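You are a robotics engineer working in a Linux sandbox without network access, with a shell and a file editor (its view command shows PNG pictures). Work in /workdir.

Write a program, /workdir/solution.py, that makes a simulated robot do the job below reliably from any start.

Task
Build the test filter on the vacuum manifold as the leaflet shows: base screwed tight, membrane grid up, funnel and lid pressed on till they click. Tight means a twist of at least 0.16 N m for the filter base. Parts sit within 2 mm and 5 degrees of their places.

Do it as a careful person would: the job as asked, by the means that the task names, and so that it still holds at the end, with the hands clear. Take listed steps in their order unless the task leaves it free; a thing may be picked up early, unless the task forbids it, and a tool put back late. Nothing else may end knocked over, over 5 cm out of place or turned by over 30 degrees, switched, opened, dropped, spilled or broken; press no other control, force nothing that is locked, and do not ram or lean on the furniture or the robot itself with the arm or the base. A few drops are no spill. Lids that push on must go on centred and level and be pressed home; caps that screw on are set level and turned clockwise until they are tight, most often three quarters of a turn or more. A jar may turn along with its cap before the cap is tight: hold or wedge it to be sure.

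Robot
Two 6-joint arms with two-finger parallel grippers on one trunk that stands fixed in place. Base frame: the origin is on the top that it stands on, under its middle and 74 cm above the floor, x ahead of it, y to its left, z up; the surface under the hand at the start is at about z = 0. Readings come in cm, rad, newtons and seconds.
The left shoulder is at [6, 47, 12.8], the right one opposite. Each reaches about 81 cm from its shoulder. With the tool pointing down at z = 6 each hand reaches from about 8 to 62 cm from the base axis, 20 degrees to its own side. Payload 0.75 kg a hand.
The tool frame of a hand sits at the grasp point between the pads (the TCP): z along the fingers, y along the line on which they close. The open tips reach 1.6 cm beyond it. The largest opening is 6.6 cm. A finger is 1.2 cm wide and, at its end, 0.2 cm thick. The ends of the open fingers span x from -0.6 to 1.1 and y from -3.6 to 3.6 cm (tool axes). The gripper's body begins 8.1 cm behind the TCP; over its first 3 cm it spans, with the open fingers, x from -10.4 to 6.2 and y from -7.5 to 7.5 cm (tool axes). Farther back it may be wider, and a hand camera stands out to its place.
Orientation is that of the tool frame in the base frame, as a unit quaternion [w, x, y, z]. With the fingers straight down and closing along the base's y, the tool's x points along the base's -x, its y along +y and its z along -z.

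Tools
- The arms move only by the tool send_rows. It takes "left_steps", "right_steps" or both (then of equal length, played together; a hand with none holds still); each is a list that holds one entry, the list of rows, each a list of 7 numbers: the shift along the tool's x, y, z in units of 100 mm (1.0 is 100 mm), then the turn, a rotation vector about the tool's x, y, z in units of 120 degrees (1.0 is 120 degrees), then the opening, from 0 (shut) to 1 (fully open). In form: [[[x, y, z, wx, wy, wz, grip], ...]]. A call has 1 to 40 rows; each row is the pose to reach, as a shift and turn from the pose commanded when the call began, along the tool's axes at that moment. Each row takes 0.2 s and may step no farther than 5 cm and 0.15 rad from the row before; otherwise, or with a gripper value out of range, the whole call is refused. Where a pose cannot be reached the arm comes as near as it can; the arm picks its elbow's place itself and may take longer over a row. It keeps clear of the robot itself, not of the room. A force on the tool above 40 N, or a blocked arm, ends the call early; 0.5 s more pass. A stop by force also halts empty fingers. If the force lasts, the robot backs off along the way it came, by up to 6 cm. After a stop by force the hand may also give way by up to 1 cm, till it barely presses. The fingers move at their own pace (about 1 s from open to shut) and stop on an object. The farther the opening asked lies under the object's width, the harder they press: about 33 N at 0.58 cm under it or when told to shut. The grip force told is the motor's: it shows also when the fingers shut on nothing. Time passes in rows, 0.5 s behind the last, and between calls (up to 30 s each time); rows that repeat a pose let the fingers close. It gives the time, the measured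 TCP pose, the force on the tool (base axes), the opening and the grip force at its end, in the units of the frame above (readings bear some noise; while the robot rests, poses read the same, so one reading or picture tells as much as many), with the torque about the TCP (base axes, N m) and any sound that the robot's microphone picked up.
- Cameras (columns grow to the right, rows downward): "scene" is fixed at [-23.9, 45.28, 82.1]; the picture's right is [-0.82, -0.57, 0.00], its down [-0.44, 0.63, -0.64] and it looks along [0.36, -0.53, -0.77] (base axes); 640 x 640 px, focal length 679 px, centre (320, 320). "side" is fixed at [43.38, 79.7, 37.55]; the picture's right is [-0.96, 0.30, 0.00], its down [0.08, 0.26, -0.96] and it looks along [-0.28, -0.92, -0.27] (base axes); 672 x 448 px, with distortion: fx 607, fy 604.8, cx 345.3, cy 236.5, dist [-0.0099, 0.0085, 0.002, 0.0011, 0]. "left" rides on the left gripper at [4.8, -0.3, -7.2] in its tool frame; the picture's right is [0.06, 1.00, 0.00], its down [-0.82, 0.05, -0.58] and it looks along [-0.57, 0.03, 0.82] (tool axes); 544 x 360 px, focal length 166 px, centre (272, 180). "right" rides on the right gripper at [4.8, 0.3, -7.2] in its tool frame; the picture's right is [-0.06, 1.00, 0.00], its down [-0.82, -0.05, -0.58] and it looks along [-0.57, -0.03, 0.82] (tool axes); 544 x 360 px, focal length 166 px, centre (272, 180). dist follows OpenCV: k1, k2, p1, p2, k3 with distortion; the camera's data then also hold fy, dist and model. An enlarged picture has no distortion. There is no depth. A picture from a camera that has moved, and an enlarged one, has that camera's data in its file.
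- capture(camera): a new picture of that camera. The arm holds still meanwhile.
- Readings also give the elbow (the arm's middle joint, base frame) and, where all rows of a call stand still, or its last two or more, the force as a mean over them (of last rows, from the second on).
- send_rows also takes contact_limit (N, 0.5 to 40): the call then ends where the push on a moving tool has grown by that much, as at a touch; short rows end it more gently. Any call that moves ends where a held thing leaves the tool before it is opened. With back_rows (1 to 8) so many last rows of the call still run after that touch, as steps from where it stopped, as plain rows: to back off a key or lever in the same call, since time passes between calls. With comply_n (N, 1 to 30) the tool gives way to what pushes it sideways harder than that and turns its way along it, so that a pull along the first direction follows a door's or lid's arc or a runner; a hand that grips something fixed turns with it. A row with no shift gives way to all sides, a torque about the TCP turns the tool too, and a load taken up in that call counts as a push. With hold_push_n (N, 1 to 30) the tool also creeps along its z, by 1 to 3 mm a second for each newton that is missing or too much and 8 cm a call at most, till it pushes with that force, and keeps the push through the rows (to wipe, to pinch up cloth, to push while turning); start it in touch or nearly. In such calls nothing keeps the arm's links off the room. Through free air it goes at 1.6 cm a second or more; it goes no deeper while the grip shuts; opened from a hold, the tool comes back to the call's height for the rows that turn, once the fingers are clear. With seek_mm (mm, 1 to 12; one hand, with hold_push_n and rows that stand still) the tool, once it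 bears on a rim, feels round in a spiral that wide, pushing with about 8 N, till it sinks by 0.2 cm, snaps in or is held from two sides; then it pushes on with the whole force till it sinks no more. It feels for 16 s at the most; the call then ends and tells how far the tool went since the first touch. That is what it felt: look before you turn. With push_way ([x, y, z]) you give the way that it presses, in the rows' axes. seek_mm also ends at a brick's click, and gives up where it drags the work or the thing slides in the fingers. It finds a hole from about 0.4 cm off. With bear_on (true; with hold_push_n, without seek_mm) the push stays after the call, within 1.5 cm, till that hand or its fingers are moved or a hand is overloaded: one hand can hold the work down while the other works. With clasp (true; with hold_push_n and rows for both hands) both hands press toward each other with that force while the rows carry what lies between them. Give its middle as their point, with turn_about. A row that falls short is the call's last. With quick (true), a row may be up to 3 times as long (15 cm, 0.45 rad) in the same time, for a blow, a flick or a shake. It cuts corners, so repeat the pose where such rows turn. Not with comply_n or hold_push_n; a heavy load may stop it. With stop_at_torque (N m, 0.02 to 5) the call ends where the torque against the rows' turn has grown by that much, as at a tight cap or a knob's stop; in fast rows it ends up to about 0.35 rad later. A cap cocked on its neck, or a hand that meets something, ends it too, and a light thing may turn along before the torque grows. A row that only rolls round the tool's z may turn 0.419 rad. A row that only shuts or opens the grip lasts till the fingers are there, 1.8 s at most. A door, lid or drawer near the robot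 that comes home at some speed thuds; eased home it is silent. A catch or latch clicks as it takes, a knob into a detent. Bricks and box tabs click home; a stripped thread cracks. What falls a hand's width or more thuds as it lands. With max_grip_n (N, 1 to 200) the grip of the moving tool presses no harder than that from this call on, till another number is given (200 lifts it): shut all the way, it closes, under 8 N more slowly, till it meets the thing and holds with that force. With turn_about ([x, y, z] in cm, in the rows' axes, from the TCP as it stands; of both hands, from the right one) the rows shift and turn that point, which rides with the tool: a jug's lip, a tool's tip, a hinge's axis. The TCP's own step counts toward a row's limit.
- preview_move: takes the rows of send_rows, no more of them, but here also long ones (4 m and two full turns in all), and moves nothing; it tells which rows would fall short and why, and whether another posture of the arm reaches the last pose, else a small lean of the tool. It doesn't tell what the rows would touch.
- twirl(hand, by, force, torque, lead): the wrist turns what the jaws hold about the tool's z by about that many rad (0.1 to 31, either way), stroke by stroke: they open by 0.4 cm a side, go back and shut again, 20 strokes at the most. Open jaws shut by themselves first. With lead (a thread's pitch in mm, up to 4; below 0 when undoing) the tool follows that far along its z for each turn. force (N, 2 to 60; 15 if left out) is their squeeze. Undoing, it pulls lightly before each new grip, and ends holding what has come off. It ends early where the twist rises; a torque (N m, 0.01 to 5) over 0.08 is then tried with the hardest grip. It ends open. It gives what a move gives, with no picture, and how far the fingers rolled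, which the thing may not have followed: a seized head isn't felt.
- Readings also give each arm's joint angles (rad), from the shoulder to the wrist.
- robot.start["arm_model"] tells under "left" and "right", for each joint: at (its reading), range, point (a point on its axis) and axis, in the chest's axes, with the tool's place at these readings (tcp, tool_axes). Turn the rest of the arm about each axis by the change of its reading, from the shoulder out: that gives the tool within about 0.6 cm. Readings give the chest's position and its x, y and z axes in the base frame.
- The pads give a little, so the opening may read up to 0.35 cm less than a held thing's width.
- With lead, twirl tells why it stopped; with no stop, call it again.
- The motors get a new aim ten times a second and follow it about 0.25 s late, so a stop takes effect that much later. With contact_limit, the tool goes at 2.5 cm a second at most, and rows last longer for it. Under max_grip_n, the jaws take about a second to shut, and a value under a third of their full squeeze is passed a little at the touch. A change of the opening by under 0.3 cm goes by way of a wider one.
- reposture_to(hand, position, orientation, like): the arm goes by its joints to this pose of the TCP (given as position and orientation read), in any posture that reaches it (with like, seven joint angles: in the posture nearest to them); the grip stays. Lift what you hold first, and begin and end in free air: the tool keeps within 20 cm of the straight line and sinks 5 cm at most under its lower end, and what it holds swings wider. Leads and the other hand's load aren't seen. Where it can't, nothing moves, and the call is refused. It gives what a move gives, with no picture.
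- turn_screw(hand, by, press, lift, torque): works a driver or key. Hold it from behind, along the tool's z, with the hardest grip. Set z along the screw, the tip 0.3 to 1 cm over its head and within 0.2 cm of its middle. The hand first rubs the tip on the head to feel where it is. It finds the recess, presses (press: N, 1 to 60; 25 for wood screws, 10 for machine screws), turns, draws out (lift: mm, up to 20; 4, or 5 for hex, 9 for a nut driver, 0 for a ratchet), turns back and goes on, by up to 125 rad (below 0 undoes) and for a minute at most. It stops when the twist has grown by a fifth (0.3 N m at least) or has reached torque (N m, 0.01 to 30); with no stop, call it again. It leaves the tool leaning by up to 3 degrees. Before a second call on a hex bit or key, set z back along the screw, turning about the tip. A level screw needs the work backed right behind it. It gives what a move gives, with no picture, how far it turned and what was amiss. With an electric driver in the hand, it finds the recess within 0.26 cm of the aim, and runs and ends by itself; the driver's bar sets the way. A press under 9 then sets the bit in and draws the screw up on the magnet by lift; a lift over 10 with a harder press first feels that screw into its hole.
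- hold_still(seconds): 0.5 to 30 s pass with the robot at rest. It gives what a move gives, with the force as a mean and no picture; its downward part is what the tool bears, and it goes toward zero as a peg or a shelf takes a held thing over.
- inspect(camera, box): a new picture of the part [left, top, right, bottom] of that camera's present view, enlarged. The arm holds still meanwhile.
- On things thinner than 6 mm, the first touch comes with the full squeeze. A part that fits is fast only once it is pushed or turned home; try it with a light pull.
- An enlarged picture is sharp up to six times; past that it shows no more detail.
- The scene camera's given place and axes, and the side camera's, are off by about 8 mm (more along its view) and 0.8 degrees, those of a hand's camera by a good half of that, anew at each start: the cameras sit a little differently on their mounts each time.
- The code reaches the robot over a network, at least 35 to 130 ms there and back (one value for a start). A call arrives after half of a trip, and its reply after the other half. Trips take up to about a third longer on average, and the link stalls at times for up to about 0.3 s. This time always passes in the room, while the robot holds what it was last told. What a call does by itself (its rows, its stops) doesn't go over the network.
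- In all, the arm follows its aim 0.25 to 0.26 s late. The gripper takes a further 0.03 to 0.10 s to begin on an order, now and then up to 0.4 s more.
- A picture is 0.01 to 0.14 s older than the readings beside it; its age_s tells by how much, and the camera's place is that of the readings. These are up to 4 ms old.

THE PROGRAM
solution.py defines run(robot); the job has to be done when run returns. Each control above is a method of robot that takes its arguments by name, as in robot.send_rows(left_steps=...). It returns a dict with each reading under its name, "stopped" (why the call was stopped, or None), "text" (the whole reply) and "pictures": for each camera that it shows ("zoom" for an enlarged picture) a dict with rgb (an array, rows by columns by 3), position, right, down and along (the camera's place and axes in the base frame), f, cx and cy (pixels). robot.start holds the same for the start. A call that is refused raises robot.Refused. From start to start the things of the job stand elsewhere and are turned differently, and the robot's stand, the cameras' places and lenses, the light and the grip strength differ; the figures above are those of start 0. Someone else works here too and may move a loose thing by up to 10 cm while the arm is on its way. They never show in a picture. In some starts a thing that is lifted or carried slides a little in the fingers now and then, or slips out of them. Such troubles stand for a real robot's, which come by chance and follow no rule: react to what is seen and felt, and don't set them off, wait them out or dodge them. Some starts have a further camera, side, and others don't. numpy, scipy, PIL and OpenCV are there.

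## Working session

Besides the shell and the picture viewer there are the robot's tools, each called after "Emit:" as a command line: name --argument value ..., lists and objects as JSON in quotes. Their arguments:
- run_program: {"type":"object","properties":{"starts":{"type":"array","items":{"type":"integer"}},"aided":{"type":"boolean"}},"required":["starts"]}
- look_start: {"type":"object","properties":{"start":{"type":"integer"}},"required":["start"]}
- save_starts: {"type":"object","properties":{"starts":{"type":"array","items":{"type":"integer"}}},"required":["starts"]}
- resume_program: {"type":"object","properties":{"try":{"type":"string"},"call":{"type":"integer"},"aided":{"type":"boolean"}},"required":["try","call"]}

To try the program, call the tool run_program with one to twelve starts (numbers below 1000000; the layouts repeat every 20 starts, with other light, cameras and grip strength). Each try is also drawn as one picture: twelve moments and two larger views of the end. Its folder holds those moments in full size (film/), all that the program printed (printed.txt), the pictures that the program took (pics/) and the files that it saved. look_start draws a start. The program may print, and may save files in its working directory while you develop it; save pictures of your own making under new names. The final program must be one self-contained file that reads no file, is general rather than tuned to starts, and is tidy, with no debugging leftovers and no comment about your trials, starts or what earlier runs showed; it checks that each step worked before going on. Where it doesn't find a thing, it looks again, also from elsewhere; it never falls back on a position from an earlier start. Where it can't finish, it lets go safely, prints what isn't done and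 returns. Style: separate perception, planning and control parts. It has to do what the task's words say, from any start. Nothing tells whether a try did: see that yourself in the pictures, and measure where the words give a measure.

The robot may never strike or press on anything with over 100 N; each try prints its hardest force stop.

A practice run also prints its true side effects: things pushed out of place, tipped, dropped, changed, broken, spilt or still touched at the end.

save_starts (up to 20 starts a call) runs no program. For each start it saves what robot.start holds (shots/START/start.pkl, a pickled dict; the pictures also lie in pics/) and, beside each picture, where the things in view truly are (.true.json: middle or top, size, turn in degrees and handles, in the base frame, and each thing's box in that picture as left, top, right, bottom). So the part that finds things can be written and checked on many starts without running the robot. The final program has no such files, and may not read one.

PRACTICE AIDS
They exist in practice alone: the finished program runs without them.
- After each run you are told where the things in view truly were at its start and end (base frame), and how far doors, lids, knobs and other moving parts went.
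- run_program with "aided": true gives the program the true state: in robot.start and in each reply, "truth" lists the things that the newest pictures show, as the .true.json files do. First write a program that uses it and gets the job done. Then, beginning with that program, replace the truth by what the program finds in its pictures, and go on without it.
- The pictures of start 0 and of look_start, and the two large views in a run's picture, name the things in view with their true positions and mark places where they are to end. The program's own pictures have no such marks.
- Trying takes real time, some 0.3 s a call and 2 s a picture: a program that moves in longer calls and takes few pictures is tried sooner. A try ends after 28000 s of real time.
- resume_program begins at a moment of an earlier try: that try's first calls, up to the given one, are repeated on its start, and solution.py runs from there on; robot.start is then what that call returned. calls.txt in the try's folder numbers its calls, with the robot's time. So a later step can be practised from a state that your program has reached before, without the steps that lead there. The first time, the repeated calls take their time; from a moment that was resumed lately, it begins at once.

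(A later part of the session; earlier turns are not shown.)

```bash
cd /workdir; sed -n 88,160p runs/035_start158/log.txt | cut -c1-220; echo; echo ------; grep -a "misfit" runs/035_start*/log.txt | cut -c1-130 | awk -F: '{c[$1]++; if (c[$1]<=3) print}'
```

```text
[84] set_on
[84]    settle 0 err mm [0. 0. 0.] deg 0.0
[86]       . r 17 [17.98, -5.55, 16.3] [-1.5, -1.8, 1.4] [-0.28, 0.02, 0.07] 5.5
[87]    f028_manifold_measure_seat sup 1.00 n 89 pos [17.76 -5.6   0.14] d [ 0.09  0.1  -0.13] tilt [-0.2  1.6] 
[88]    f029_base_measure_hold sup 0.90 n 127 pos [17.98 -5.46 13.65] d [-0.01  0.02  0.  ] tilt [1.8 2. ] T[17.7, -5.0] z13.4 tilt2 yaw130.0
[88]    hold [-0.08 -0.03  2.64] [-0.1  0.2] 5.5
[89]    f030_manifold_measure_seat sup 1.00 n 90 pos [17.76 -5.59  0.12] d [-0.    0.   -0.02] tilt [-0.2  1.7] 
[90]       . r 1 [18.09, -5.49, 15.67] [-1.9, -7.5, -2.4] [0.25, -0.01, -0.01] 5.5
[91]       . r 1 [18.19, -5.46, 15.45] [0.6, 0.1, 3.5] [-0.19, 0.14, 0.0] 5.5
[92]       . r 1 [18.24, -5.4, 14.92] [1.4, -0.4, 1.7] [0.12, 0.06, 0.03] 5.5
[93]       . r 1 [18.19, -5.56, 14.48] [1.3, 2.9, 3.2] [-0.19, 0.13, 0.03] 5.5
[94]       . r 1 [18.13, -5.52, 14.05] [1.4, 2.8, 3.5] [-0.25, 0.16, 0.03] 5.5
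[95]       . r 1 [18.11, -5.52, 13.54] [1.4, 3.5, 3.9] [-0.19, 0.13, -0.01] 5.5
[96]       . r 1 [18.1, -5.51, 13.0] [1.8, 2.1, 4.3] [-0.18, 0.12, 0.01] 5.5
[97]       . r 1 [18.08, -5.64, 12.52] [-0.9, -4.6, -2.1] [0.21, -0.02, -0.01] 5.5
[98]       . r 1 [18.07, -5.6, 12.48] [0.7, -1.2, 1.6] [-0.19, 0.14, 0.0] 5.5
[99]       . r 1 [18.07, -5.59, 12.47] [-1.0, -2.5, -0.2] [-0.04, 0.1, -0.03] 5.5
[100]       . r 1 [18.06, -5.63, 12.48] [-2.6, -9.3, -3.3] [0.25, -0.01, -0.05] 5.5
[101]       . r 1 [18.09, -5.57, 12.67] [-3.5, -9.2, -4.1] [0.24, -0.14, 0.0] 5.5
[101]    settle 12 err mm [-0.3 -0.4 -0.4] deg 0.6
[102]    f031_base_measure_hold sup 0.94 n 131 pos [18.09 -5.63 10.02] d [-0.01 -0.01 -0.01] tilt [-0.6  1.7] T[17.8, -5.1] z9.9 tilt0 yaw131.0
[102]    hold [-0.09 -0.03  2.64] [0.  0.1] 5.5
[103]    f032_manifold_measure_seat sup 1.00 n 81 pos [17.88 -5.59  0.12] d [ 0.13 -0.   -0.  ] tilt [-0.2  1.7] 
[104]       . r 1 [18.23, -5.37, 12.66] [-0.1, 1.1, 2.0] [-0.25, -0.01, 0.06] 5.5
[105]       . r 1 [18.23, -5.44, 12.23] [1.3, 3.2, 3.4] [-0.23, 0.03, 0.08] 5.5
[106]       . r 1 [18.22, -5.49, 11.96] [-1.4, -4.1, -0.4] [0.24, -0.05, 0.01] 5.5
[107]       . r 1 [18.19, -5.5, 11.89] [-0.4, -2.2, 0.1] [0.16, -0.01, 0.01] 5.5
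[107]    settle 4 err mm [ 0.4  0.3 -0.6] deg 0.2
[108]    f033_base_measure_hold sup 0.94 n 131 pos [18.22 -5.58  9.24] d [ 0.   -0.04 -0.  ] tilt [-0.2  1.6] T[17.9, -5.0] z9.1 tilt0 yaw130.0
[108]    hold [-0.1  -0.03  2.64] [0.1 0.1] 5.5
[109]    f034_manifold_measure_seat sup 1.00 n 80 pos [17.92 -5.61  0.11] d [ 0.04 -0.01 -0.  ] tilt [-0.2  1.7] 
[110]       . r 1 [18.19, -5.49, 11.86] [1.0, 1.0, 2.3] [-0.24, -0.01, 0.02] 5.5
[111]       . r 1 [18.19, -5.5, 11.64] [1.1, 4.4, 3.6] [-0.23, 0.02, -0.01] 5.5
[112]       . r 1 [18.2, -5.48, 11.47] [0.9, 3.9, 4.2] [-0.22, 0.04, -0.04] 5.5
[113]       . r 1 [18.13, -5.48, 11.31] [0.4, -0.6, 2.4] [0.19, -0.06, 0.04] 5.5
[113]    settle 4 err mm [-0.4  0.6  0.6] deg 0.3
[114] CALL  {'hold_push_n': 3}   [18.27, -5.53, 10.88] [2.3, 4.1, 9.9] [-0.2, 0.04, 0.04] 5.5
[115]    f035_base_measure_hold sup 0.93 n 132 pos [18.3  -5.56  8.24] d [ 0. -0. -0.] tilt [-0.3  1.6] T[18.0, -5.0] z8.1 tilt0 yaw130.0
[115]    hold [-0.1  -0.03  2.63] [0.  0.2] 5.5
[116]    f036_manifold_measure_seat sup 1.00 n 78 pos [17.99 -5.58  0.11] d [ 0.07  0.03 -0.01] tilt [-0.2  1.7] 
[116] misfit [-0.02 -0.07  0.64] [0.1 0.1] T[18.0, -5.0] z8.1 tilt0 yaw130.0
[117] CALL  {'stop_at_torque': 0.22}   [18.19, -5.64, 10.81] [-0.7, -1.1, 6.6] [-0.09, 0.02, 0.03] 5.5
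[118]    f037_base_measure_hold sup 0.93 n 126 pos [18.   -5.92  8.2 ] d [-0.1  -0.17  0.02] tilt [-0.8  1.6] T[18.0, -5.0] z8.1 tilt0 yaw54.0
[118]    hold [-0.13 -0.02  2.63] [0.8 0. ] 5.5
[119]    f038_manifold_measure_seat sup 0.98 n 49 pos [17.75 -5.58  0.15] d [-0.24 -0.    0.04] tilt [-0.3  1.7] 
[119] misfit [-0.37 -0.02  0.55] [0.5 0.1] T[18.0, -5.0] z8.1 tilt0 yaw54.0
[120]       . r 1 [18.19, -5.64, 10.81] [-0.2, -2.4, -9.6] [0.37, -0.23, 0.04] 5.5
[121]       . r 1 [18.19, -5.64, 10.82] [1.2, 1.6, -21.9] [0.61, -0.44, 0.03] 5.5
[122]       . r 1 [18.19, -5.64, 10.83] [2.1, 3.5, -32.7] [0.78, -0.9, -0.01] 5.5
[123] CALL   STOP stopped in row 1 (right hand): the force on the tool passed its limit at 47 N (the readings are from after the stop); the commanded pose is now the measured one  [18.18, -5.64, 10.83] [-1.6, -3.7, -3.5]
[123] !!! settle stopped in row 1 (right hand): the force on the tool passed its limit at 47 N (the readings are from after the stop); the commanded pose is now the measured one
[123] recover
[124]       . r 3 [18.18, -5.64, 10.83] [-1.4, -3.8, -2.6] [0.22, 0.01, -0.05] 5.5
[124] ===== filter base T[18.0, -5.0] z8.1 tilt0 yaw53.0
[124] set_on
[125]    f039_base_measure_hold sup 0.91 n 129 pos [18.   -5.94  8.17] d [-0.11 -0.12 -0.03] tilt [-1.   1.6] T[18.0, -5.0] z8.1 tilt0 yaw53.0
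[125]    hold [-0.1  -0.01  2.66] [-0.1 -0.2] 5.5
[126]    f040_manifold_measure_seat sup 1.00 n 51 pos [17.74 -5.58  0.13] d [-0.01 -0.   -0.01] tilt [-0.3  1.7] 
[126] misfit [-0.4  -0.02  0.54] [0.7 0.1] T[18.0, -5.0] z8.1 tilt0 yaw53.0
[127]       . r 1 [18.18, -5.64, 10.84] [-1.8, -4.5, -19.2] [0.58, -0.36, -0.03] 5.5
[128]       . r 1 [18.18, -5.64, 10.84] [-1.2, 1.1, -28.2] [0.59, -0.7, -0.05] 5.5
[129] CALL   STOP stopped in row 1 (right hand): the force on the tool passed its limit at 45 N (the readings are from after the stop); the commanded pose is now the measured one  [18.18, -5.63, 10.85] [-1.1, -2.8, -2.9]
[129] !!! settle stopped in row 1 (right hand): the force on the tool passed its limit at 45 N (the readings are from after the stop); the commanded pose is now the measured one
[129] recover
[130]       . r 3 [18.18, -5.63, 10.85] [-1.9, -3.0, -3.2] [0.24, -0.1, -0.1] 5.5
[130] ===== filter base T[18.0, -5.0] z8.1 tilt0 yaw54.0
[130] set_on
[131]    f041_base_measure_hold sup 0.93 n 127 pos [17.98 -5.95  8.19] d [-0.13 -0.12 -0.01] tilt [-1.   1.7] T[18.0, -5.0] z8.1 tilt0 yaw54.0
[131]    hold [-0.06  0.    2.67] [-1.1 -0.4] 5.5
[132]    f042_manifold_measure_seat sup 1.00 n 51 pos [17.71 -5.58  0.14] d [-0.03 -0.    0.01] tilt [-0.3  1.7] 
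[132] misfit [-0.41 -0.03  0.55] [ 0.7 -0. ] T[18.0, -5.0] z8.1 tilt0 yaw54.0
[133]       . r 1 [18.18, -5.63, 10.85] [-3.2, -7.0, -17.5] [0.65, -0.57, -0.05] 5.5
[134]       . r 1 [18.18, -5.64, 10.86] [0.9, 1.1, -26.3] [0.51, -0.51, -0.02] 5.5

------
runs/035_start149/log.txt:[124] misfit [-0.02 -0.06  0.64] [-0.2 -0. ] T[18.0, -5.0] z8.1 tilt0 yaw-170.0
runs/035_start149/log.txt:[127] misfit [-0.01 -0.04  0.56] [ 0.4 -0.5] T[18.0, -5.0] z8.1 tilt0 yaw114.0
runs/035_start149/log.txt:[255] misfit [-0.03 -0.06  0.05] [-0.1 -0. ] T[18.0, -5.0] z7.5 tilt0 yaw-164.0
runs/035_start150/log.txt:[95] misfit [-0.01 -0.06  0.65] [-0.1 -0.1] T[18.0, -5.0] z8.1 tilt0 yaw-34.0
runs/035_start150/log.txt:[98] misfit [-0.23 -0.01  0.57] [ 0.4 -0. ] T[18.0, -5.0] z8.1 tilt0 yaw-111.0
runs/035_start150/log.txt:[238] misfit [-0.01 -0.06  0.05] [-0.2 -0.1] T[18.0, -5.0] z7.5 tilt0 yaw-29.0
runs/035_start156/log.txt:[95] misfit [ 0.05 -0.08  0.63] [ 0.  -0.1] T[18.0, -5.0] z8.1 tilt0 yaw96.0
runs/035_start156/log.txt:[98] misfit [0.09 0.01 0.55] [0.9 0. ] T[18.0, -5.0] z8.1 tilt0 yaw19.0
runs/035_start156/log.txt:[183] misfit [ 0.04 -0.07  0.03] [ 0.2 -0. ] T[18.0, -5.0] z7.5 tilt0 yaw98.0
runs/035_start158/log.txt:[116] misfit [-0.02 -0.07  0.64] [0.1 0.1] T[18.0, -5.0] z8.1 tilt0 yaw130.0
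runs/035_start158/log.txt:[119] misfit [-0.37 -0.02  0.55] [0.5 0.1] T[18.0, -5.0] z8.1 tilt0 yaw54.0
runs/035_start158/log.txt:[126] misfit [-0.4  -0.02  0.54] [0.7 0.1] T[18.0, -5.0] z8.1 tilt0 yaw53.0
runs/035_start159/log.txt:[180] misfit [-0.08 -0.05  0.65] [-0.5  0. ] T[12.0, -5.0] z8.1 tilt0 yaw142.0
runs/035_start159/log.txt:[183] misfit [-0.37 -0.05  0.56] [-0.4 -0.3] T[12.0, -5.0] z8.1 tilt0 yaw66.0
runs/035_start159/log.txt:[191] misfit [-0.38 -0.06  0.55] [-0.3 -0.4] T[12.0, -5.0] z8.1 tilt0 yaw65.0
runs/035_start160/log.txt:[122] misfit [-0.02 -0.05  0.65] [-0.1  0. ] T[18.0, -5.0] z8.1 tilt0 yaw48.0
runs/035_start160/log.txt:[125] misfit [-0.03  0.03  0.53] [0.4 0.1] T[18.0, -5.0] z8.1 tilt0 yaw-28.0
runs/035_start160/log.txt:[222] misfit [-0.02 -0.05  0.05] [-0.1 -0. ] T[18.0, -5.0] z7.5 tilt0 yaw54.0
runs/035_start161/log.txt:[96] misfit [-0.02 -0.05  0.65] [-0.1 -0.2] T[18.0, -5.0] z8.1 tilt0 yaw-73.0
runs/035_start161/log.txt:[99] misfit [-0.05  0.03  0.55] [0.2 0.1] T[18.0, -5.0] z8.1 tilt0 yaw-150.0
runs/035_start161/log.txt:[205] misfit [-0.02 -0.06  0.06] [-0.  -0.1] T[18.0, -5.0] z7.5 tilt0 yaw-68.0
runs/035_start162/log.txt:[110] misfit [ 0.01 -0.04  0.66] [0.1 0.3] T[12.0, 5.0] z8.1 tilt0 yaw109.0
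runs/035_start162/log.txt:[113] misfit [-0.08  0.01  0.57] [-0.1  0.1] T[12.0, 5.0] z8.1 tilt0 yaw32.0
runs/035_start162/log.txt:[263] misfit [0.   0.01 0.09] [-0.1 -0.1] T[12.0, 5.0] z7.5 tilt0 yaw117.0
runs/035_start163/log.txt:[205] misfit [ 0.03 -0.04  0.67] [ 0.1 -0. ] T[18.0, 5.0] z8.1 tilt0 yaw-51.0
runs/035_start163/log.txt:[208] misfit [-0.06 -0.04  0.57] [ 0.  -0.2] T[18.0, 5.0] z8.1 tilt0 yaw-128.0
runs/035_start163/log.txt:[299] misfit [ 0.03 -0.02  0.08] [ 0.1 -0.2] T[18.0, 5.0] z7.5 tilt0 yaw-45.0
runs/035_start164/log.txt:[232] misfit [ 0.03 -0.03  0.65] [-0.   0.1] T[18.0, 5.0] z8.1 tilt0 yaw48.0
runs/035_start164/log.txt:[235] misfit [0.02 0.02 0.56] [0.8 0.1] T[18.0, 5.0] z8.1 tilt0 yaw-28.0
runs/035_start164/log.txt:[337] misfit [ 0.02 -0.05  0.05] [0.1 0.3] T[18.0, 5.0] z7.5 tilt0 yaw52.0
runs/035_start165/log.txt:[222] misfit [ 0.07 -0.04  0.66] [0.3 0.1] T[18.0, 5.0] z8.1 tilt0 yaw125.0
runs/035_start165/log.txt:[225] misfit [ 0.02 -0.12  0.59] [ 0.8 -0.5] T[18.0, 5.0] z8.1 tilt0 yaw48.0
runs/035_start165/log.txt:[353] misfit [ 0.06 -0.04  0.06] [0.2 0.1] T[18.0, 5.0] z7.5 tilt0 yaw132.0
runs/035_start166/log.txt:[102] misfit [-0.07 -0.06  0.63] [-0.2 -0.3] T[18.0, -5.0] z8.1 tilt0 yaw92.0
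runs/035_start166/log.txt:[105] misfit [-0.16  0.01  0.43] [-0.3 -0.1] T[18.0, -5.0] z8.1 tilt0 yaw15.0
runs/035_start166/log.txt:[231] misfit [-0.06 -0.04  0.05] [-0.4 -0.6] T[18.0, -5.0] z7.5 tilt0 yaw97.0
```

```bash
cd /workdir; W=170 ./lg runs/034_start150 "misfit|set_on|screw_tight" | head -40; n=$(grep -an "misfit" runs/034_start150/log.txt | head -1 | cut -d: -f1); sed -n "$((n-25)),$((n+40))p" runs/034_start150/log.txt | cut -c1-200
```

```text
[59] ===== filter base T[3.1, -20.1] z0.0 tilt0 yaw33.0
[116] set_on
[152] misfit [-0.12 -0.06  1.12] [ 0.9 -0.3] T[18.1, -4.7] z8.4 tilt3 yaw-62.0
[155] !!! regrip it is not seen clearly
[171] ===== filter base T[26.0, -7.5] z0.0 tilt0 yaw58.0
[175] PLACED none snaps 0 T[26.0, -7.5] z0.0 tilt0 yaw58.0
[245] set_on
[274] misfit [-0.14 -0.02  1.01] [0.2 0.1] T[18.0, -4.9] z8.3 tilt1 yaw-123.0
[401] CALL  {'stop_at_torque': 0.22} STOP stopped in row 27 (right hand): the torque grew by the amount asked; the commanded pose is now the measured one  [18.65, -5.27, 
[420] CALL  {'stop_at_torque': 0.22} STOP stopped in row 3 (right hand): the torque grew by the amount asked; the commanded pose is now the measured one  [18.5, -4.55, 10
[434] misfit [-0.23 -0.05  0.08] [-1.  -0.1] T[18.0, -5.0] z7.5 tilt0 yaw-158.0
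[445] PLACED [-0.2  -0.05  0.06] [-1.2  0.1] snaps 0 T[18.0, -5.0] z7.5 tilt0 yaw-158.0
[445] ===== support disc T[33.7, 19.5] z0.0 tilt0 yaw-33.0
[460] !!! install it is not where it was seen
[475] ===== support disc T[33.7, 19.5] z0.0 tilt0 yaw-33.0
[520] put_down
[557] !!! install neither arm gets at it
[557] ===== support disc T[31.4, 0.6] z0.0 tilt0 yaw-50.0
[655] set_on
[689] PLACED [-0.01 -0.03  0.04] [0.1 0.2] snaps 0 T[18.1, -5.0] z10.7 tilt0 yaw-112.0
[689] ===== membrane ring T[9.7, -0.1] z0.0 tilt0 yaw153.0
[696] !!! install neither arm gets at it
[696] ===== membrane ring T[9.7, -0.1] z0.0 tilt0 yaw153.0
[781] set_on
[821] PLACED [-0.03  0.   -0.  ] [0.1 0.9] snaps 0 T[18.0, -5.0] z11.1 tilt0 yaw8.0
[821] ===== filter funnel T[20.9, 19.4] z0.0 tilt0 yaw-125.0
[871] put_down
[959] set_on
[984] CALL  {'hold_push_n': 3}  ['heard: snap'] [18.7, -5.1, 16.31] [0.7, 6.7, 13.3] [-0.63, 0.1, 0.07] 5.68
[986] misfit [0.02 0.   0.06] [-0.  -0.1] T[18.0, -5.0] z10.7 tilt0 yaw-96.0
[1003] PLACED [ 0.02 -0.04  0.08] [ 0.1 -0.2] snaps 1 T[18.0, -5.0] z10.7 tilt0 yaw-96.0
[1003] ===== vented lid T[10.7, 18.4] z0.0 tilt0 yaw45.0
[1036] put_down
[1097] set_on
[1135] PLACED [-0.05  0.04  0.18] [0.1 0.5] snaps 1 T[18.0, -5.0] z17.7 tilt0 yaw0.0
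[1137] PLACED [-0.06  0.04  0.18] [0.  0.5] snaps 1 T[18.0, -5.0] z17.7 tilt0 yaw0.0
[1148] CALL    ['heard: snap, pop'] [18.54, -5.17, 21.7] [1.2, 6.6, 20.0] [-0.17, 0.17, -0.01] 0.0
[1152] PLACED [-0.01  0.07  0.06] [0.1 0.5] snaps 1 T[18.0, -5.0] z17.5 tilt0 yaw0.0
[1177] CALL    ['heard: snap'] [18.43, -4.75, 16.63] [-0.2, 2.3, 8.7] [-0.31, 0.07, -0.01] 5.62
[1197] PLACED [0.03 0.04 0.06] [0.1 0.5] snaps 2 T[18.0, -5.0] z17.5 tilt0 yaw0.0
[132]    hold [ 0.25 -0.01  2.64] [ 0.  -0.1] 5.51
[133]    f061_manifold_measure_seat sup 0.97 n 84 pos [18.85 -5.18 -0.09] d [-0.09  0.08 -0.01] tilt [-2.4 -1.4] 
[134]       . r 1 [18.8, -4.67, 12.0] [1.4, 2.6, 3.7] [-0.19, 0.13, -0.02] 5.51
[135]       . r 1 [18.79, -4.63, 11.82] [1.0, 2.8, 4.6] [-0.23, 0.12, 0.0] 5.51
[135]    settle 2 err mm [-0.   0.   0.8] deg 0.1
[136]    f062_base_measure_hold sup 0.91 n 119 pos [18.61 -4.75  9.2 ] d [0.   0.01 0.02] tilt [-2.5 -1.5] T[18.0, -4.6] z9.1 tilt2 yaw-61.0
[136]    hold [ 0.24 -0.    2.65] [ 0.  -0.2] 5.51
[137]    f063_manifold_measure_seat sup 0.99 n 84 pos [18.82 -5.16 -0.09] d [-0.03  0.02  0.  ] tilt [-2.4 -1.4] 
[138]       . r 1 [18.78, -4.63, 11.6] [1.5, 3.6, 3.9] [-0.18, 0.12, -0.04] 5.51
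[139]       . r 1 [18.76, -4.63, 11.39] [1.1, 2.8, 3.6] [-0.18, 0.13, 0.01] 5.47
[140]       . r 1 [18.76, -4.66, 11.32] [1.0, 2.0, 6.7] [-0.19, 0.13, -0.01] 5.47
[141]       . r 1 [18.77, -4.79, 11.19] [1.7, 1.4, 9.7] [-0.37, 0.21, -0.01] 5.47
[142]       . r 1 [18.77, -4.8, 11.17] [1.0, -0.2, 12.4] [-0.5, 0.2, 0.02] 5.47
[143]       . r 1 [18.77, -4.81, 11.15] [-0.3, -6.4, 11.9] [-0.46, 0.21, 0.01] 5.47
[144]       . r 1 [18.77, -4.82, 11.14] [-2.2, -11.2, 11.4] [-0.42, 0.17, 0.03] 5.47
[145]       . r 1 [18.79, -4.8, 11.15] [-4.1, -17.4, 11.9] [-0.5, 0.05, 0.01] 5.47
[146]       . r 1 [18.79, -4.79, 11.14] [-4.7, -21.0, 13.2] [-0.42, 0.09, 0.01] 5.47
[147]       . r 1 [18.8, -4.79, 11.14] [-5.8, -27.2, 13.2] [-0.28, 0.05, 0.08] 5.47
[148]       . r 1 [18.8, -4.79, 11.13] [-6.6, -27.3, 13.7] [-0.29, 0.05, 0.14] 5.47
[149]       . r 1 [18.81, -4.78, 11.13] [-5.2, -22.2, 19.9] [-1.01, 0.24, 0.13] 5.47
[149]    settle 12 err mm [ 0.3 -1.2  0.8] deg 0.4
[150] CALL  {'hold_push_n': 3}   [18.83, -4.74, 11.13] [-3.9, -21.1, 12.0] [-0.68, 0.13, 0.09] 5.47
[151]    f064_base_measure_hold sup 0.91 n 119 pos [18.64 -4.91  8.54] d [-0.01 -0.02  0.06] tilt [-3.3 -1.2] T[18.1, -4.7] z8.3 tilt3 yaw-62.0
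[151]    hold [ 0.25 -0.03  2.63] [-0.1  0.2] 5.47
[152]    f065_manifold_measure_seat sup 1.00 n 84 pos [18.79 -5.15 -0.08] d [-0.03  0.01  0.01] tilt [-2.4 -1.4] 
[152] misfit [-0.12 -0.06  1.12] [ 0.9 -0.3] T[18.1, -4.7] z8.4 tilt3 yaw-62.0
[153] CALL  {'stop_at_torque': 0.22}   [18.76, -3.99, 11.15] [-1.2, -8.6, 6.7] [-0.24, 0.24, -0.01] 5.48
[153] stroke
[153] regrip
[154]       . r 3 [18.75, -3.95, 10.61] [-1.2, -6.5, 0.4] [-0.23, 0.04, -0.03] 6.58
[155]    f066_base_track sup 0.07 n 10 pos [19.5  -4.53  8.05] d [ 0.77 -0.71  0.08] tilt [-1.9 -1.1] T[26.0, -7.5] z0.0 tilt0 yaw62.0
[155] !!! regrip it is not seen clearly
[155] recover
[156]       . r 3 [18.74, -3.94, 10.58] [-0.5, -3.5, 0.6] [-0.11, 0.04, -0.02] 0.0
[157]       . r 3 [18.74, -3.94, 10.56] [-1.1, -4.2, 0.7] [-0.14, 0.01, -0.01] 6.58
[158]       . r 1 [18.69, -4.11, 10.61] [-2.8, -10.8, -3.4] [0.21, -0.1, 0.01] 6.58
[159]       . r 1 [18.74, -3.93, 11.14] [-2.4, -9.6, -2.8] [0.12, -0.02, 0.01] 6.58
[160]       . r 1 [18.67, -3.93, 11.34] [-0.8, -2.9, -0.7] [-0.16, -0.03, 0.01] 6.58
[161]       . r 1 [18.66, -3.94, 11.38] [0.2, 0.7, -2.6] [-0.18, 0.13, -0.03] 6.58
[162]       . r 1 [18.68, -3.92, 11.54] [-1.1, -3.4, -5.8] [0.21, 0.01, -0.03] 6.58
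[163]       . r 1 [18.78, -3.94, 11.9] [0.1, 0.3, -4.7] [-0.03, 0.08, -0.03] 6.58
[164]       . r 1 [18.81, -3.91, 12.27] [0.7, 0.9, -4.8] [0.25, 0.04, -0.03] 6.58
[165]       . r 1 [18.83, -4.0, 12.68] [0.4, 0.2, -6.6] [0.18, 0.0, -0.01] 6.58
[166]       . r 1 [18.8, -3.95, 13.2] [-0.2, -1.7, -6.5] [0.24, 0.04, 0.0] 6.58
[166]    settle 9 err mm [ 0.6 -0.1 -3.6] deg 0.4
[167]       . r 2 [18.75, -4.01, 16.22] [0.3, 0.0, -6.8] [0.19, -0.01, -0.01] 6.58
[169]    f067_disc_identify sup 1.00 n 74 pos [10.3  -0.93 -0.06] d [ 0.1   0.07 -0.06] tilt [-0.5 -2. ] T[33.7, 19.5] z0.0 tilt0 yaw-33.0
[170]    f068_ring_identify sup 0.94 n 147 pos [10.27 -0.94 -0.19] d [ 0.07  0.06 -0.19] tilt [-0.5 -1.6] T[9.7, -0.1] z0.0 tilt0 yaw153.0
[171]    f069_ring_identify sup 0.91 n 143 pos [10.27 -0.94 -0.18] d [ 0.07  0.06 -0.18] tilt [-0.4 -1.6] T[9.7, -0.1] z0.0 tilt0 yaw153.0
[171] seen right False 4 {'ring': [10.3, -0.9], 'lid': [15.4, 15.9], 'disc': [33.8, 17.9], 'funnel': [20.9, 17.9]}
[171] ===== filter base T[26.0, -7.5] z0.0 tilt0 yaw58.0
[172]       . r 12 [18.66, -4.6, 15.49] [-2.1, -7.7, -5.0] [0.25, 0.0, 0.01] 6.58
[173]    f070_manifold_measure_seat sup 0.98 n 142 pos [18.94 -5.26 -0.05] d [ 0.15 -0.11  0.03] tilt [-2.1 -1.6] 
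[174]    f071_base_find_on_stack sup 0.07 n 11 pos [18.7  -5.02  7.4 ] d [-0.03 -0.02 -0.04] tilt [-2.4 -1. ] T[26.0, -7.5] z0.0 tilt0 yaw58.0
[175]    f072_base_find_on_stack sup 0.13 n 13 pos [21.94 -7.91  7.43] d [ 3.21 -2.92 -0.02] tilt [-2.6 -0.5] T[26.0, -7.5] z0.0 tilt0 yaw58.0
[175] PLACED none snaps 0 T[26.0, -7.5] z0.0 tilt0 yaw58.0
[177]    f073_disc_identify sup 0.28 n 21 pos [21.01 -3.09  0.01] d [-0.39  0.71  0.01] tilt [0.4 0.1] T[33.7, 19.5] z0.0 tilt0 yaw-33.0
[178]    f074_ring_identify sup 0.90 n 142 pos [15.39 -4.29  0.54] d [-0.41  0.56  0.54] tilt [-2.1 -1.5] T[9.7, -0.1] z0.0 tilt0 yaw153.0
[179]    f075_lid_identify sup 0.78 n 108 pos [15.39 15.86  1.6 ] d [-1.11  1.46  1.6 ] tilt [-1.1 -0.3] T[10.7, 18.4] z0.0 tilt0 yaw45.0
[180]    f076_base_identify sup 0.75 n 131 pos [ 31.63 -11.     1.64] d [-0.97  1.9   1.64] tilt [-1.8 -1.7] T[26.0, -7.5] z0.0 tilt0 yaw58.0
[181]    f077_base_any sup 0.48 n 57 mid [ 32.96 -12.8    1.9 ] tilt 3 T[26.0, -7.5] z0.0 tilt0 yaw58.0
[181] seen scene True 6 {'ring': [15.4, -4.3], 'lid': [15.4, 15.9], 'disc': [33.8, 17.9], 'funnel': [20.9, 17.9], 'base': [31.6, -11.0]}
[182]       . r 3 [18.67, -4.5, 15.7] [0.1, -3.9, -3.3] [0.15, 0.02, -0.01] 6.58
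[184]       . r 8 [31.46, -10.6, 13.74] [1.8, 3.9, 4.0] [-0.06, 0.16, -0.01] 6.58
[184] over right [ 31.63 -11.     1.64] yaw 25 lean 0 2 calls
[186]    f078_disc_identify sup 0.16 n 10 pos [21.5  -0.65  0.99] d [ 0.1  -0.7   0.99] tilt [-0.1 -0.1] T[33.7, 19.5] z0.0 tilt0 yaw-33.0
```

```bash
cd /workdir; W=170 ./lg runs/035_start164 "misfit|check_place" | head -80
```

```text
[51] ===== filter base T[20.1, -17.1] z0.0 tilt0 yaw-146.0
[90] put_down
[138] !!! grasp it is not seen clearly
[153] ===== filter base T[12.6, -8.9] z0.0 tilt0 yaw-95.0
[232] misfit [ 0.03 -0.03  0.65] [-0.   0.1] T[18.0, 5.0] z8.1 tilt0 yaw48.0
[235] misfit [0.02 0.02 0.56] [0.8 0.1] T[18.0, 5.0] z8.1 tilt0 yaw-28.0
[319] CALL  {'stop_at_torque': 0.22} STOP stopped in row 20 (left hand): the torque grew by the amount asked; the commanded pose is now the measured one  [18.39, 5.22, 9.
[326] CALL  {'stop_at_torque': 0.22} STOP stopped in row 3 (left hand): the torque grew by the amount asked; the commanded pose is now the measured one  [18.26, 5.3, 9.59
[337] misfit [ 0.02 -0.05  0.05] [0.1 0.3] T[18.0, 5.0] z7.5 tilt0 yaw52.0
[349] PLACED [ 0.06 -0.07  0.03] [-0. -0.] snaps 0 T[18.0, 5.0] z7.5 tilt0 yaw52.0
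[349] ===== support disc T[24.1, 39.6] z0.0 tilt0 yaw-73.0
[420] PLACED [0.01 0.06 0.05] [-0.1  0.7] snaps 0 T[18.0, 5.0] z10.7 tilt0 yaw-51.0
[420] ===== membrane ring T[5.7, -9.3] z0.0 tilt0 yaw128.0
[505] PLACED [-0.01  0.03 -0.04] [-0.2  0.9] snaps 0 T[18.0, 5.0] z11.1 tilt0 yaw-126.0
[505] ===== filter funnel T[9.1, 12.6] z0.0 tilt0 yaw50.0
[571] misfit [-0.01  0.03  0.05] [ 0.1 -0.3] T[18.0, 5.0] z10.7 tilt0 yaw135.0
[593] PLACED [ 0.01 -0.02  0.01] [0.1 0. ] snaps 0 T[18.0, 5.0] z10.7 tilt0 yaw135.0
[593] !!! install it has not clicked
[593] ===== filter funnel T[18.0, 5.0] z10.7 tilt0 yaw135.0
[595] PLACED [ 0.01 -0.02  0.01] [0.2 0. ] snaps 0 T[18.0, 5.0] z10.7 tilt0 yaw135.0
[619] CALL    ['heard: pop'] [18.47, 5.09, 16.37] [-0.2, 4.1, -0.4] [0.19, 0.02, 0.03] 5.68
[621] misfit [-0.02 -0.    0.05] [0. 0.] T[18.0, 5.0] z10.7 tilt0 yaw135.0
[622] CALL  {'hold_push_n': 4}  ['heard: snap'] [18.46, 5.13, 16.36] [-1.3, 5.1, 3.5] [0.17, 0.03, 0.01] 5.68
[644] PLACED [ 0.03 -0.03  0.  ] [ 0.1 -0. ] snaps 0 T[18.0, 5.0] z10.7 tilt0 yaw135.0
[644] !!! install it has not clicked
[644] ===== filter funnel T[18.0, 5.0] z10.7 tilt0 yaw135.0
[646] PLACED [ 0.05 -0.02 -0.01] [ 0.2 -0. ] snaps 0 T[18.0, 5.0] z10.7 tilt0 yaw135.0
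[667] misfit [ 0.   -0.    0.03] [0.  0.1] T[18.0, 5.0] z10.7 tilt0 yaw135.0
[690] PLACED [ 0.02 -0.02  0.01] [ 0.2 -0. ] snaps 0 T[18.0, 5.0] z10.7 tilt0 yaw135.0
[690] !!! install it has not clicked
[690] ===== filter funnel T[18.0, 5.0] z10.7 tilt0 yaw135.0
[692] PLACED [ 0.02 -0.03 -0.  ] [0.2 0. ] snaps 0 T[18.0, 5.0] z10.7 tilt0 yaw135.0
[720] CALL    ['heard: pop'] [18.49, 5.1, 16.36] [-1.8, 6.9, -0.1] [-0.01, -0.01, -0.01] 5.68
[722] misfit [-0.02 -0.01  0.05] [0.1 0. ] T[18.0, 5.0] z10.7 tilt0 yaw135.0
[723] CALL  {'hold_push_n': 4}  ['heard: snap'] [18.48, 5.14, 16.35] [-1.1, 4.6, 2.9] [0.16, -0.03, -0.01] 5.68
[745] PLACED [ 0.01 -0.04  0.  ] [ 0.1 -0.1] snaps 0 T[18.0, 5.0] z10.7 tilt0 yaw135.0
[745] !!! install it has not clicked
[745] ===== filter funnel T[18.0, 5.0] z10.7 tilt0 yaw135.0
[747] PLACED [ 0.02 -0.04  0.01] [ 0.2 -0.1] snaps 0 T[18.0, 5.0] z10.7 tilt0 yaw135.0
[768] misfit [-0.    0.    0.03] [ 0. -0.] T[18.0, 5.0] z10.7 tilt0 yaw135.0
[791] PLACED [ 0.02 -0.03  0.  ] [0.1 0. ] snaps 0 T[18.0, 5.0] z10.7 tilt0 yaw135.0
[791] !!! install it has not clicked
[791] ===== filter funnel T[18.0, 5.0] z10.7 tilt0 yaw135.0
[793] PLACED [ 0.   -0.02  0.01] [0.1 0. ] snaps 0 T[18.0, 5.0] z10.7 tilt0 yaw135.0
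[813] misfit [-0.   -0.01  0.04] [ 0.1 -0. ] T[18.0, 5.0] z10.7 tilt0 yaw135.0
[836] PLACED [ 0.04 -0.03  0.02] [ 0.2 -0.1] snaps 0 T[18.0, 5.0] z10.7 tilt0 yaw135.0
[836] !!! install it has not clicked
[836] ===== filter funnel T[18.0, 5.0] z10.7 tilt0 yaw135.0
[838] PLACED [ 0.02 -0.04  0.01] [ 0.2 -0.1] snaps 0 T[18.0, 5.0] z10.7 tilt0 yaw135.0
[863] misfit [-0.01  0.    0.03] [ 0.3 -0.1] T[18.0, 5.0] z10.7 tilt0 yaw135.0
[886] PLACED [ 0.05 -0.03  0.02] [ 0.3 -0.1] snaps 0 T[18.0, 5.0] z10.7 tilt0 yaw135.0
[886] !!! install it has not clicked
[886] ===== filter funnel T[18.0, 5.0] z10.7 tilt0 yaw135.0
[888] PLACED [ 0.05 -0.04  0.01] [ 0.3 -0.1] snaps 0 T[18.0, 5.0] z10.7 tilt0 yaw135.0
[908] misfit [ 0.   -0.    0.03] [ 0.1 -0.1] T[18.0, 5.0] z10.7 tilt0 yaw135.0
[930] PLACED [ 0.04 -0.04 -0.01] [ 0.2 -0.1] snaps 0 T[18.0, 5.0] z10.7 tilt0 yaw135.0
[930] !!! install it has not clicked
[930] ===== filter funnel T[18.0, 5.0] z10.7 tilt0 yaw135.0
[932] PLACED [ 0.08 -0.07 -0.01] [ 0.4 -0.3] snaps 0 T[18.0, 5.0] z10.7 tilt0 yaw135.0
[955] misfit [ 0.03 -0.    0.02] [0.2 0. ] T[18.0, 5.0] z10.7 tilt0 yaw135.0
[978] PLACED [ 0.04 -0.02  0.  ] [ 0.2 -0. ] snaps 0 T[18.0, 5.0] z10.7 tilt0 yaw135.0
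[978] !!! install it has not clicked
[980] CALL    ['heard: pop, thud'] [20.98, 42.89, 29.85] [1.4, -0.4, -6.1] [-0.01, -0.26, 0.05] 6.58
[980] END real 1024 cpu 59
```

```bash
cd /workdir; W=170 ./lg runs/035_start165 "over " | head -60
```

```text
[73] ===== filter base T[15.4, -15.4] z0.0 tilt0 yaw73.0
[81] over right [ 15.7  -14.66   0.14] yaw 73 lean 0 2 calls
[110] put_down
[112] over right [30.  1.  0.] yaw 63 lean 1 2 calls
[154] over left [30.2   1.41 -0.05] yaw -62 lean 0 4 calls
[337] CALL  {'stop_at_torque': 0.22} STOP stopped in row 17 (left hand): the torque grew by the amount asked; the commanded pose is now the measured one  [18.16, 5.24, 10
[344] CALL  {'stop_at_torque': 0.22} STOP stopped in row 4 (left hand): the torque grew by the amount asked; the commanded pose is now the measured one  [17.89, 5.33, 10.
[366] PLACED [ 0.06 -0.03  0.04] [-0.  0.] snaps 0 T[18.0, 5.0] z7.5 tilt0 yaw132.0
[366] ===== support disc T[1.5, 8.7] z0.0 tilt0 yaw-96.0
[373] over left [ 1.98  9.2  -0.05] yaw -66 lean 0 2 calls
[380] over left [0.87 8.68 0.38] yaw -68 lean 10 2 calls
[386] !!! grasp it is not seen clearly
[403] ===== support disc T[3.6, 3.9] z0.0 tilt0 yaw-94.0
[415] over left [ 3.25  3.94 -0.02] None 3 calls
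[420] over right [ 3.25  3.94 -0.02] yaw 48 lean 20 4 calls
[445] over right [ 3.42  4.67 -0.46] None 18 calls
[448] over left [ 3.42  4.67 -0.46] None 2 calls
[449] over right [ 3.42  4.67 -0.46] None 0 calls
[449] !!! install neither arm gets at it
[449] ===== support disc T[3.6, 3.9] z0.0 tilt0 yaw-94.0
[561] !!! install it was not found on the bench
[561] ===== support disc T[3.6, 3.9] z0.0 tilt0 yaw-94.0
[568] PLACED none snaps 0 T[3.6, 3.9] z0.0 tilt0 yaw-94.0
[683] !!! install it was not found on the bench
[683] ===== support disc T[3.6, 3.9] z0.0 tilt0 yaw-94.0
[690] PLACED none snaps 0 T[3.6, 3.9] z0.0 tilt0 yaw-94.0
[805] !!! install it was not found on the bench
[805] ===== support disc T[3.6, 3.9] z0.0 tilt0 yaw-94.0
[812] PLACED none snaps 0 T[3.6, 3.9] z0.0 tilt0 yaw-94.0
[926] !!! install it was not found on the bench
[926] ===== support disc T[3.6, 3.9] z0.0 tilt0 yaw-94.0
[933] PLACED none snaps 0 T[3.6, 3.9] z0.0 tilt0 yaw-94.0
[1045] !!! install it was not found on the bench
[1045] ===== support disc T[3.6, 3.9] z0.0 tilt0 yaw-94.0
[1052] PLACED none snaps 0 T[3.6, 3.9] z0.0 tilt0 yaw-94.0
[1167] !!! install it was not found on the bench
[1167] ===== support disc T[3.6, 3.9] z0.0 tilt0 yaw-94.0
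[1174] PLACED none snaps 0 T[3.6, 3.9] z0.0 tilt0 yaw-94.0
[1289] !!! install it was not found on the bench
[1291] END real 1243 cpu 169
```

```bash
cd /workdir; awk -F'[][]' '$2>=560 && $2<=626' runs/035_start164/log.txt | cut -c1-190
```

```text
[560]       . l 1 [18.39, 5.2, 18.1] [-3.8, 10.5, -4.3] [-0.23, -0.1, -0.01] 5.68
[561]       . l 1 [18.42, 5.1, 18.22] [-3.1, 9.9, -4.7] [-0.08, -0.1, -0.01] 5.68
[561]    settle 7 err mm [0.3 0.1 0.6] deg 0.1
[562]    f170_funnel_measure_hold sup 0.73 n 178 pos [18.65  5.26 12.16] d [-0.    0.    0.01] tilt [ 1.4 -0.8] T[18.1, 5.0] z12.4 tilt1 yaw135.0
[562]    hold [-0.24  0.01  6.08] [0.8 0.1] 5.68
[563]    f171_manifold_measure_seat sup 1.00 n 92 pos [18.75  5.5  -0.28] d [-0.02 -0.02 -0.02] tilt [ 1.2 -0.8] 
[564]       . l 1 [18.44, 5.07, 18.23] [-0.9, 2.6, 0.1] [0.26, 0.01, 0.04] 5.68
[565]       . l 1 [18.46, 5.02, 18.11] [1.4, -4.1, 4.3] [0.28, 0.0, 0.05] 5.68
[566]       . l 1 [18.46, 5.05, 17.94] [2.0, -5.2, 2.9] [0.23, 0.02, -0.02] 5.68
[567]       . l 1 [18.37, 5.08, 17.57] [1.9, -6.1, 4.3] [0.25, 0.06, 0.03] 5.68
[568]       . l 1 [18.35, 5.11, 17.48] [2.1, -5.8, 3.6] [0.28, 0.03, -0.05] 5.68
[568]    settle 5 err mm [0.  0.  0.3] deg 0.1
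[569] CALL  {'hold_push_n': 3}   [18.33, 5.1, 16.59] [2.8, -3.8, 7.6] [0.37, 0.05, -0.05] 5.68
[570]    f172_funnel_measure_hold sup 0.71 n 174 pos [18.58  5.2  10.5 ] d [-0.02 -0.03 -0.01] tilt [ 1.  -0.7] T[18.0, 5.0] z10.8 tilt0 yaw135.0
[570]    hold [-0.2   0.    6.07] [0.5 0.2] 5.68
[571]    f173_manifold_measure_seat sup 1.00 n 89 pos [18.73  5.48 -0.29] d [-0.02 -0.02 -0.02] tilt [ 1.2 -0.9] 
[571] misfit [-0.01  0.03  0.05] [ 0.1 -0.3] T[18.0, 5.0] z10.7 tilt0 yaw135.0
[572] CALL  {'hold_push_n': 4}   [18.3, 5.17, 16.49] [0.2, 2.3, 2.0] [0.11, -0.1, -0.02] 5.68
[573] CALL  {'hold_push_n': 7}   [18.3, 5.18, 16.48] [1.0, -0.7, 7.2] [0.3, -0.02, -0.04] 5.68
[574] CALL  {'hold_push_n': 10}   [18.3, 5.19, 16.46] [1.7, -1.3, 11.8] [0.49, 0.08, -0.06] 5.68
[575] CALL  {'hold_push_n': 13}   [18.3, 5.19, 16.45] [1.2, -0.7, 16.9] [0.64, 0.11, -0.07] 5.68
[576] CALL  {'hold_push_n': 16}   [18.33, 5.18, 16.43] [0.9, -2.0, 20.4] [0.79, 0.2, -0.08] 5.68
[577] CALL  {'hold_push_n': 20}   [18.33, 5.19, 16.4] [1.3, -0.2, 25.4] [0.71, 0.14, -0.08] 5.68
[578] CALL  {'hold_push_n': 25}   [18.32, 5.2, 16.29] [2.3, 0.0, 28.6] [0.63, 0.21, -0.08] 5.69
[578] release
[579]       . l 3 [18.29, 5.11, 14.53] [0.5, -1.7, 4.3] [0.27, 0.03, -0.03] 6.58
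[580]       . l 1 [18.21, 5.26, 14.55] [-2.4, 8.7, -3.9] [-0.23, -0.1, -0.02] 6.58
[581]       . l 1 [18.23, 5.21, 15.01] [-3.1, 10.1, -4.0] [-0.21, -0.12, -0.02] 6.58
[582]       . l 1 [18.25, 5.08, 15.4] [-3.0, 10.6, -3.6] [-0.22, -0.12, -0.02] 6.58
[583]       . l 1 [18.24, 5.12, 15.5] [-1.9, 6.7, -4.8] [-0.2, -0.14, 0.0] 6.58
[584]       . l 1 [18.25, 5.08, 15.89] [-1.2, 2.8, -1.4] [0.07, -0.03, -0.04] 6.58
[585]       . l 1 [18.25, 5.06, 16.05] [-2.3, 4.4, -4.6] [-0.19, -0.13, 0.01] 6.58
[586]       . l 1 [18.3, 5.12, 16.23] [-1.5, 1.6, -5.9] [-0.25, 0.0, 0.05] 6.58
[587]       . l 1 [18.39, 5.08, 16.62] [0.5, -3.1, -3.1] [0.02, 0.07, -0.01] 6.58
[588]       . l 1 [18.4, 5.05, 17.0] [1.1, 0.5, -6.5] [-0.27, 0.0, 0.01] 6.58
[589]       . l 1 [18.31, 5.17, 17.5] [-0.3, 0.2, -6.2] [-0.27, 0.0, -0.05] 6.58
[590]       . l 1 [18.26, 5.13, 18.02] [-0.3, -0.2, -6.6] [-0.26, 0.01, -0.04] 6.58
[591]       . l 1 [18.25, 5.08, 18.64] [0.9, 1.3, -5.3] [-0.25, -0.01, -0.03] 6.58
[591]    settle 12 err mm [-0.4 -0.3 -5.1] deg 0.0
[592]    f174_manifold_measure_seat sup 0.88 n 98 pos [18.74  5.48 -0.27] d [0.01 0.   0.03] tilt [ 1.4 -1.2] 
[593]    f175_funnel_find_on_stack sup 0.78 n 191 pos [18.57  5.26 10.44] d [0.02 0.01 0.01] tilt [ 1.1 -1.1] T[18.0, 5.0] z10.7 tilt0 yaw135.0
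[593] PLACED [ 0.01 -0.02  0.01] [0.1 0. ] snaps 0 T[18.0, 5.0] z10.7 tilt0 yaw135.0
[593] !!! install it has not clicked
[593] recover
[593] ===== filter funnel T[18.0, 5.0] z10.7 tilt0 yaw135.0
[594]    f176_manifold_measure_seat sup 0.88 n 99 pos [18.74  5.49 -0.27] d [ 0.  0. -0.] tilt [ 1.4 -1.1] 
[595]    f177_funnel_find_on_stack sup 0.78 n 190 pos [18.57  5.26 10.43] d [0.02 0.02 0.01] tilt [ 1.1 -1. ] T[18.0, 5.0] z10.7 tilt0 yaw135.0
[595] PLACED [ 0.01 -0.02  0.01] [0.2 0. ] snaps 0 T[18.0, 5.0] z10.7 tilt0 yaw135.0
[595] grasp
[596]    f178_funnel_track sup 0.77 n 188 pos [18.58  5.29 10.44] d [0.01 0.03 0.01] tilt [ 1.1 -1. ] T[18.0, 5.0] z10.7 tilt0 yaw135.0
[597]       . l 1 [18.23, 5.11, 19.13] [-2.1, 1.7, -5.8] [-0.24, -0.02, -0.01] 6.58
[598]       . l 1 [18.52, 5.17, 19.78] [0.7, 2.1, -6.4] [-0.24, 0.0, -0.02] 6.58
[599]       . l 1 [18.51, 5.13, 20.45] [-0.8, 2.7, -5.6] [-0.24, -0.09, -0.04] 6.58
[599]    settle 3 err mm [0.7 0.1 1.3] deg 0.6
[600]    f179_funnel_track sup 0.82 n 202 pos [18.59  5.28 10.46] d [ 0.01 -0.    0.01] tilt [ 1.1 -0.9] T[18.0, 5.0] z10.7 tilt0 yaw135.0
[601]       . l 1 [18.53, 5.02, 20.45] [3.0, -9.7, 3.8] [0.24, 0.06, -0.02] 6.58
[602]       . l 1 [18.51, 5.05, 20.11] [3.5, -8.3, 3.6] [0.23, 0.02, 0.0] 6.58
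[603]       . l 1 [18.37, 5.09, 19.59] [2.8, -8.6, 4.4] [0.28, 0.04, 0.02] 6.58
[604]       . l 1 [18.34, 5.07, 19.26] [2.5, -8.2, 4.2] [0.26, 0.02, -0.01] 6.58
[605]       . l 1 [18.37, 5.09, 19.19] [1.1, -3.9, 3.7] [0.07, -0.02, -0.01] 6.58
[606]       . l 1 [18.34, 5.16, 18.69] [1.7, -5.3, 4.9] [0.26, 0.04, -0.03] 6.58
[607]       . l 1 [18.38, 5.13, 18.5] [0.2, -3.6, 4.6] [0.28, 0.09, 0.07] 6.58
[607]    settle 7 err mm [-0.5  0.3  1.7] deg 0.7
[608]    f180_funnel_track sup 0.78 n 190 pos [18.57  5.25 10.45] d [-0.02 -0.03 -0.01] tilt [ 1. -1.] T[18.0, 5.0] z10.7 tilt0 yaw135.0
[609]       . l 1 [18.48, 5.17, 18.24] [1.3, -2.1, 5.1] [0.22, 0.14, 0.01] 6.58
[610]       . l 1 [18.47, 5.18, 17.8] [1.0, -2.3, 4.2] [0.26, 0.05, 0.0] 6.58
[611]       . l 1 [18.5, 5.11, 17.25] [0.6, -2.2, 3.9] [0.24, 0.08, 0.01] 6.58
[612]       . l 1 [18.51, 5.05, 16.82] [-0.7, -2.4, 5.0] [0.22, 0.05, -0.05] 6.58
[613]       . l 1 [18.38, 5.2, 16.35] [0.0, -0.9, 2.2] [0.23, 0.01, 0.0] 6.58
[614]       . l 1 [18.36, 5.19, 16.22] [-2.2, 9.2, -2.6] [-0.22, -0.13, 0.03] 6.58
[615]       . l 1 [18.37, 5.18, 16.22] [-3.7, 11.6, -4.7] [-0.22, -0.12, -0.01] 6.58
[616]       . l 1 [18.44, 5.15, 16.28] [-3.4, 10.4, -4.7] [-0.25, -0.02, 0.0] 6.58
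[617]       . l 1 [18.45, 5.1, 16.36] [-1.4, 2.9, 0.3] [0.27, 0.02, 0.05] 6.58
[617]    settle 9 err mm [ 0.2 -0.1 -0.9] deg 0.2
[618]    f181_funnel_track sup 0.75 n 183 pos [18.57  5.25 10.45] d [-0.   -0.01 -0.  ] tilt [ 1.  -1.1] T[18.0, 5.0] z10.7 tilt0 yaw135.0
[619] CALL    ['heard: pop'] [18.47, 5.09, 16.37] [-0.2, 4.1, -0.4] [0.19, 0.02, 0.03] 5.68
[619] set_on
[620]    f182_funnel_measure_hold sup 0.76 n 185 pos [18.57  5.23 10.46] d [ 0.   -0.02  0.01] tilt [ 1.2 -1. ] T[18.0, 5.0] z10.7 tilt0 yaw135.0
[620]    hold [ 0.01 -0.    5.91] [0.1 0.2] 5.68
[621]    f183_manifold_measure_seat sup 1.00 n 86 pos [18.75  5.47 -0.28] d [ 0.01 -0.02 -0.01] tilt [ 1.3 -1.1] 
[621] misfit [-0.02 -0.    0.05] [0. 0.] T[18.0, 5.0] z10.7 tilt0 yaw135.0
[622] CALL  {'hold_push_n': 4}  ['heard: snap'] [18.46, 5.13, 16.36] [-1.3, 5.1, 3.5] [0.17, 0.03, 0.01] 5.68
[623] CALL  {'hold_push_n': 7}   [18.47, 5.14, 16.34] [-1.6, 5.1, 7.5] [0.29, 0.06, -0.02] 5.68
[624] CALL  {'hold_push_n': 10}   [18.47, 5.14, 16.33] [-1.2, 4.9, 10.7] [0.42, 0.11, -0.02] 5.68
[625] CALL  {'hold_push_n': 13}   [18.47, 5.14, 16.32] [-1.7, 3.6, 15.5] [0.57, 0.14, -0.05] 5.68
[626] CALL  {'hold_push_n': 16}   [18.48, 5.16, 16.28] [-0.9, 3.6, 19.6] [0.64, 0.22, -0.02] 5.68
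```

```bash
cd /workdir; awk -F'[][]' '$2>=960 && $2<=990' runs/035_start164/log.txt | cut -c1-190; ls runs/035_start164 | grep -v "^f[0-9]"; grep -a -n "snap\|click" runs/035_start164/calls.txt | head
```

```text
[960] CALL  {'hold_push_n': 16}   [18.45, 5.15, 16.36] [-1.0, 2.0, 19.3] [0.64, 0.17, -0.09] 5.68
[961] CALL  {'hold_push_n': 20}   [18.46, 5.16, 16.33] [-0.3, 1.6, 25.5] [0.74, 0.22, -0.09] 5.68
[962] CALL  {'hold_push_n': 25}   [18.51, 5.16, 16.16] [-1.2, 2.8, 29.1] [0.74, 0.24, -0.09] 5.72
[962] release
[963]       . l 3 [18.55, 4.96, 14.39] [0.0, -1.7, 4.6] [0.23, 0.1, 0.01] 6.58
[964]       . l 1 [18.5, 5.14, 14.41] [-2.4, 10.9, -3.2] [-0.23, -0.04, 0.0] 6.58
[965]       . l 1 [18.52, 5.03, 14.9] [-2.5, 10.4, -3.7] [-0.24, -0.12, 0.0] 6.58
[966]       . l 1 [18.52, 5.03, 15.3] [-2.3, 6.7, -2.1] [0.0, -0.01, -0.02] 6.58
[967]       . l 1 [18.54, 4.9, 15.63] [-3.0, 9.7, -4.3] [-0.22, -0.12, 0.0] 6.58
[968]       . l 1 [18.56, 4.89, 15.84] [-3.0, 7.9, -4.4] [-0.21, -0.12, 0.04] 6.58
[969]       . l 1 [18.53, 4.97, 16.17] [-1.6, 5.6, -4.3] [-0.2, -0.17, -0.05] 6.58
[970]       . l 1 [18.57, 4.91, 16.47] [-2.0, 4.8, -4.7] [-0.21, -0.1, 0.02] 6.58
[971]       . l 1 [18.61, 4.9, 16.51] [1.1, -5.5, -2.2] [0.08, -0.05, -0.03] 6.58
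[972]       . l 1 [18.58, 5.03, 16.83] [-0.2, -0.5, -6.0] [-0.24, -0.11, -0.04] 6.58
[973]       . l 1 [18.56, 5.06, 17.31] [-0.3, 1.6, -5.3] [-0.3, -0.03, -0.02] 6.58
[974]       . l 1 [18.57, 4.93, 18.03] [0.5, 0.9, -6.8] [-0.21, -0.13, 0.0] 6.58
[975]       . l 1 [18.55, 4.92, 18.42] [1.0, 0.7, -5.5] [-0.2, -0.11, -0.03] 6.58
[976]       . l 1 [18.54, 4.96, 18.98] [0.4, 0.7, -6.1] [-0.22, -0.08, -0.02] 6.58
[976]    settle 13 err mm [-0.1  0.  -1.4] deg 0.2
[977]    f254_manifold_measure_seat sup 0.88 n 99 pos [18.73  5.46 -0.26] d [ 0.01 -0.   -0.  ] tilt [ 1.5 -1.2] 
[978]    f255_funnel_find_on_stack sup 0.80 n 195 pos [18.55  5.25 10.44] d [0.02 0.04 0.01] tilt [ 1.1 -1. ] T[18.0, 5.0] z10.7 tilt0 yaw135.0
[978] PLACED [ 0.04 -0.02  0.  ] [ 0.2 -0. ] snaps 0 T[18.0, 5.0] z10.7 tilt0 yaw135.0
[978] !!! install it has not clicked
[978] recover
[978] finish
[980] CALL    ['heard: pop, thud'] [20.98, 42.89, 29.85] [1.4, -0.4, -6.1] [-0.01, -0.26, 0.05] 6.58
[980] END real 1024 cpu 59
calls.txt
film
film.png
log.txt
pics
printed.txt
solution.py
```

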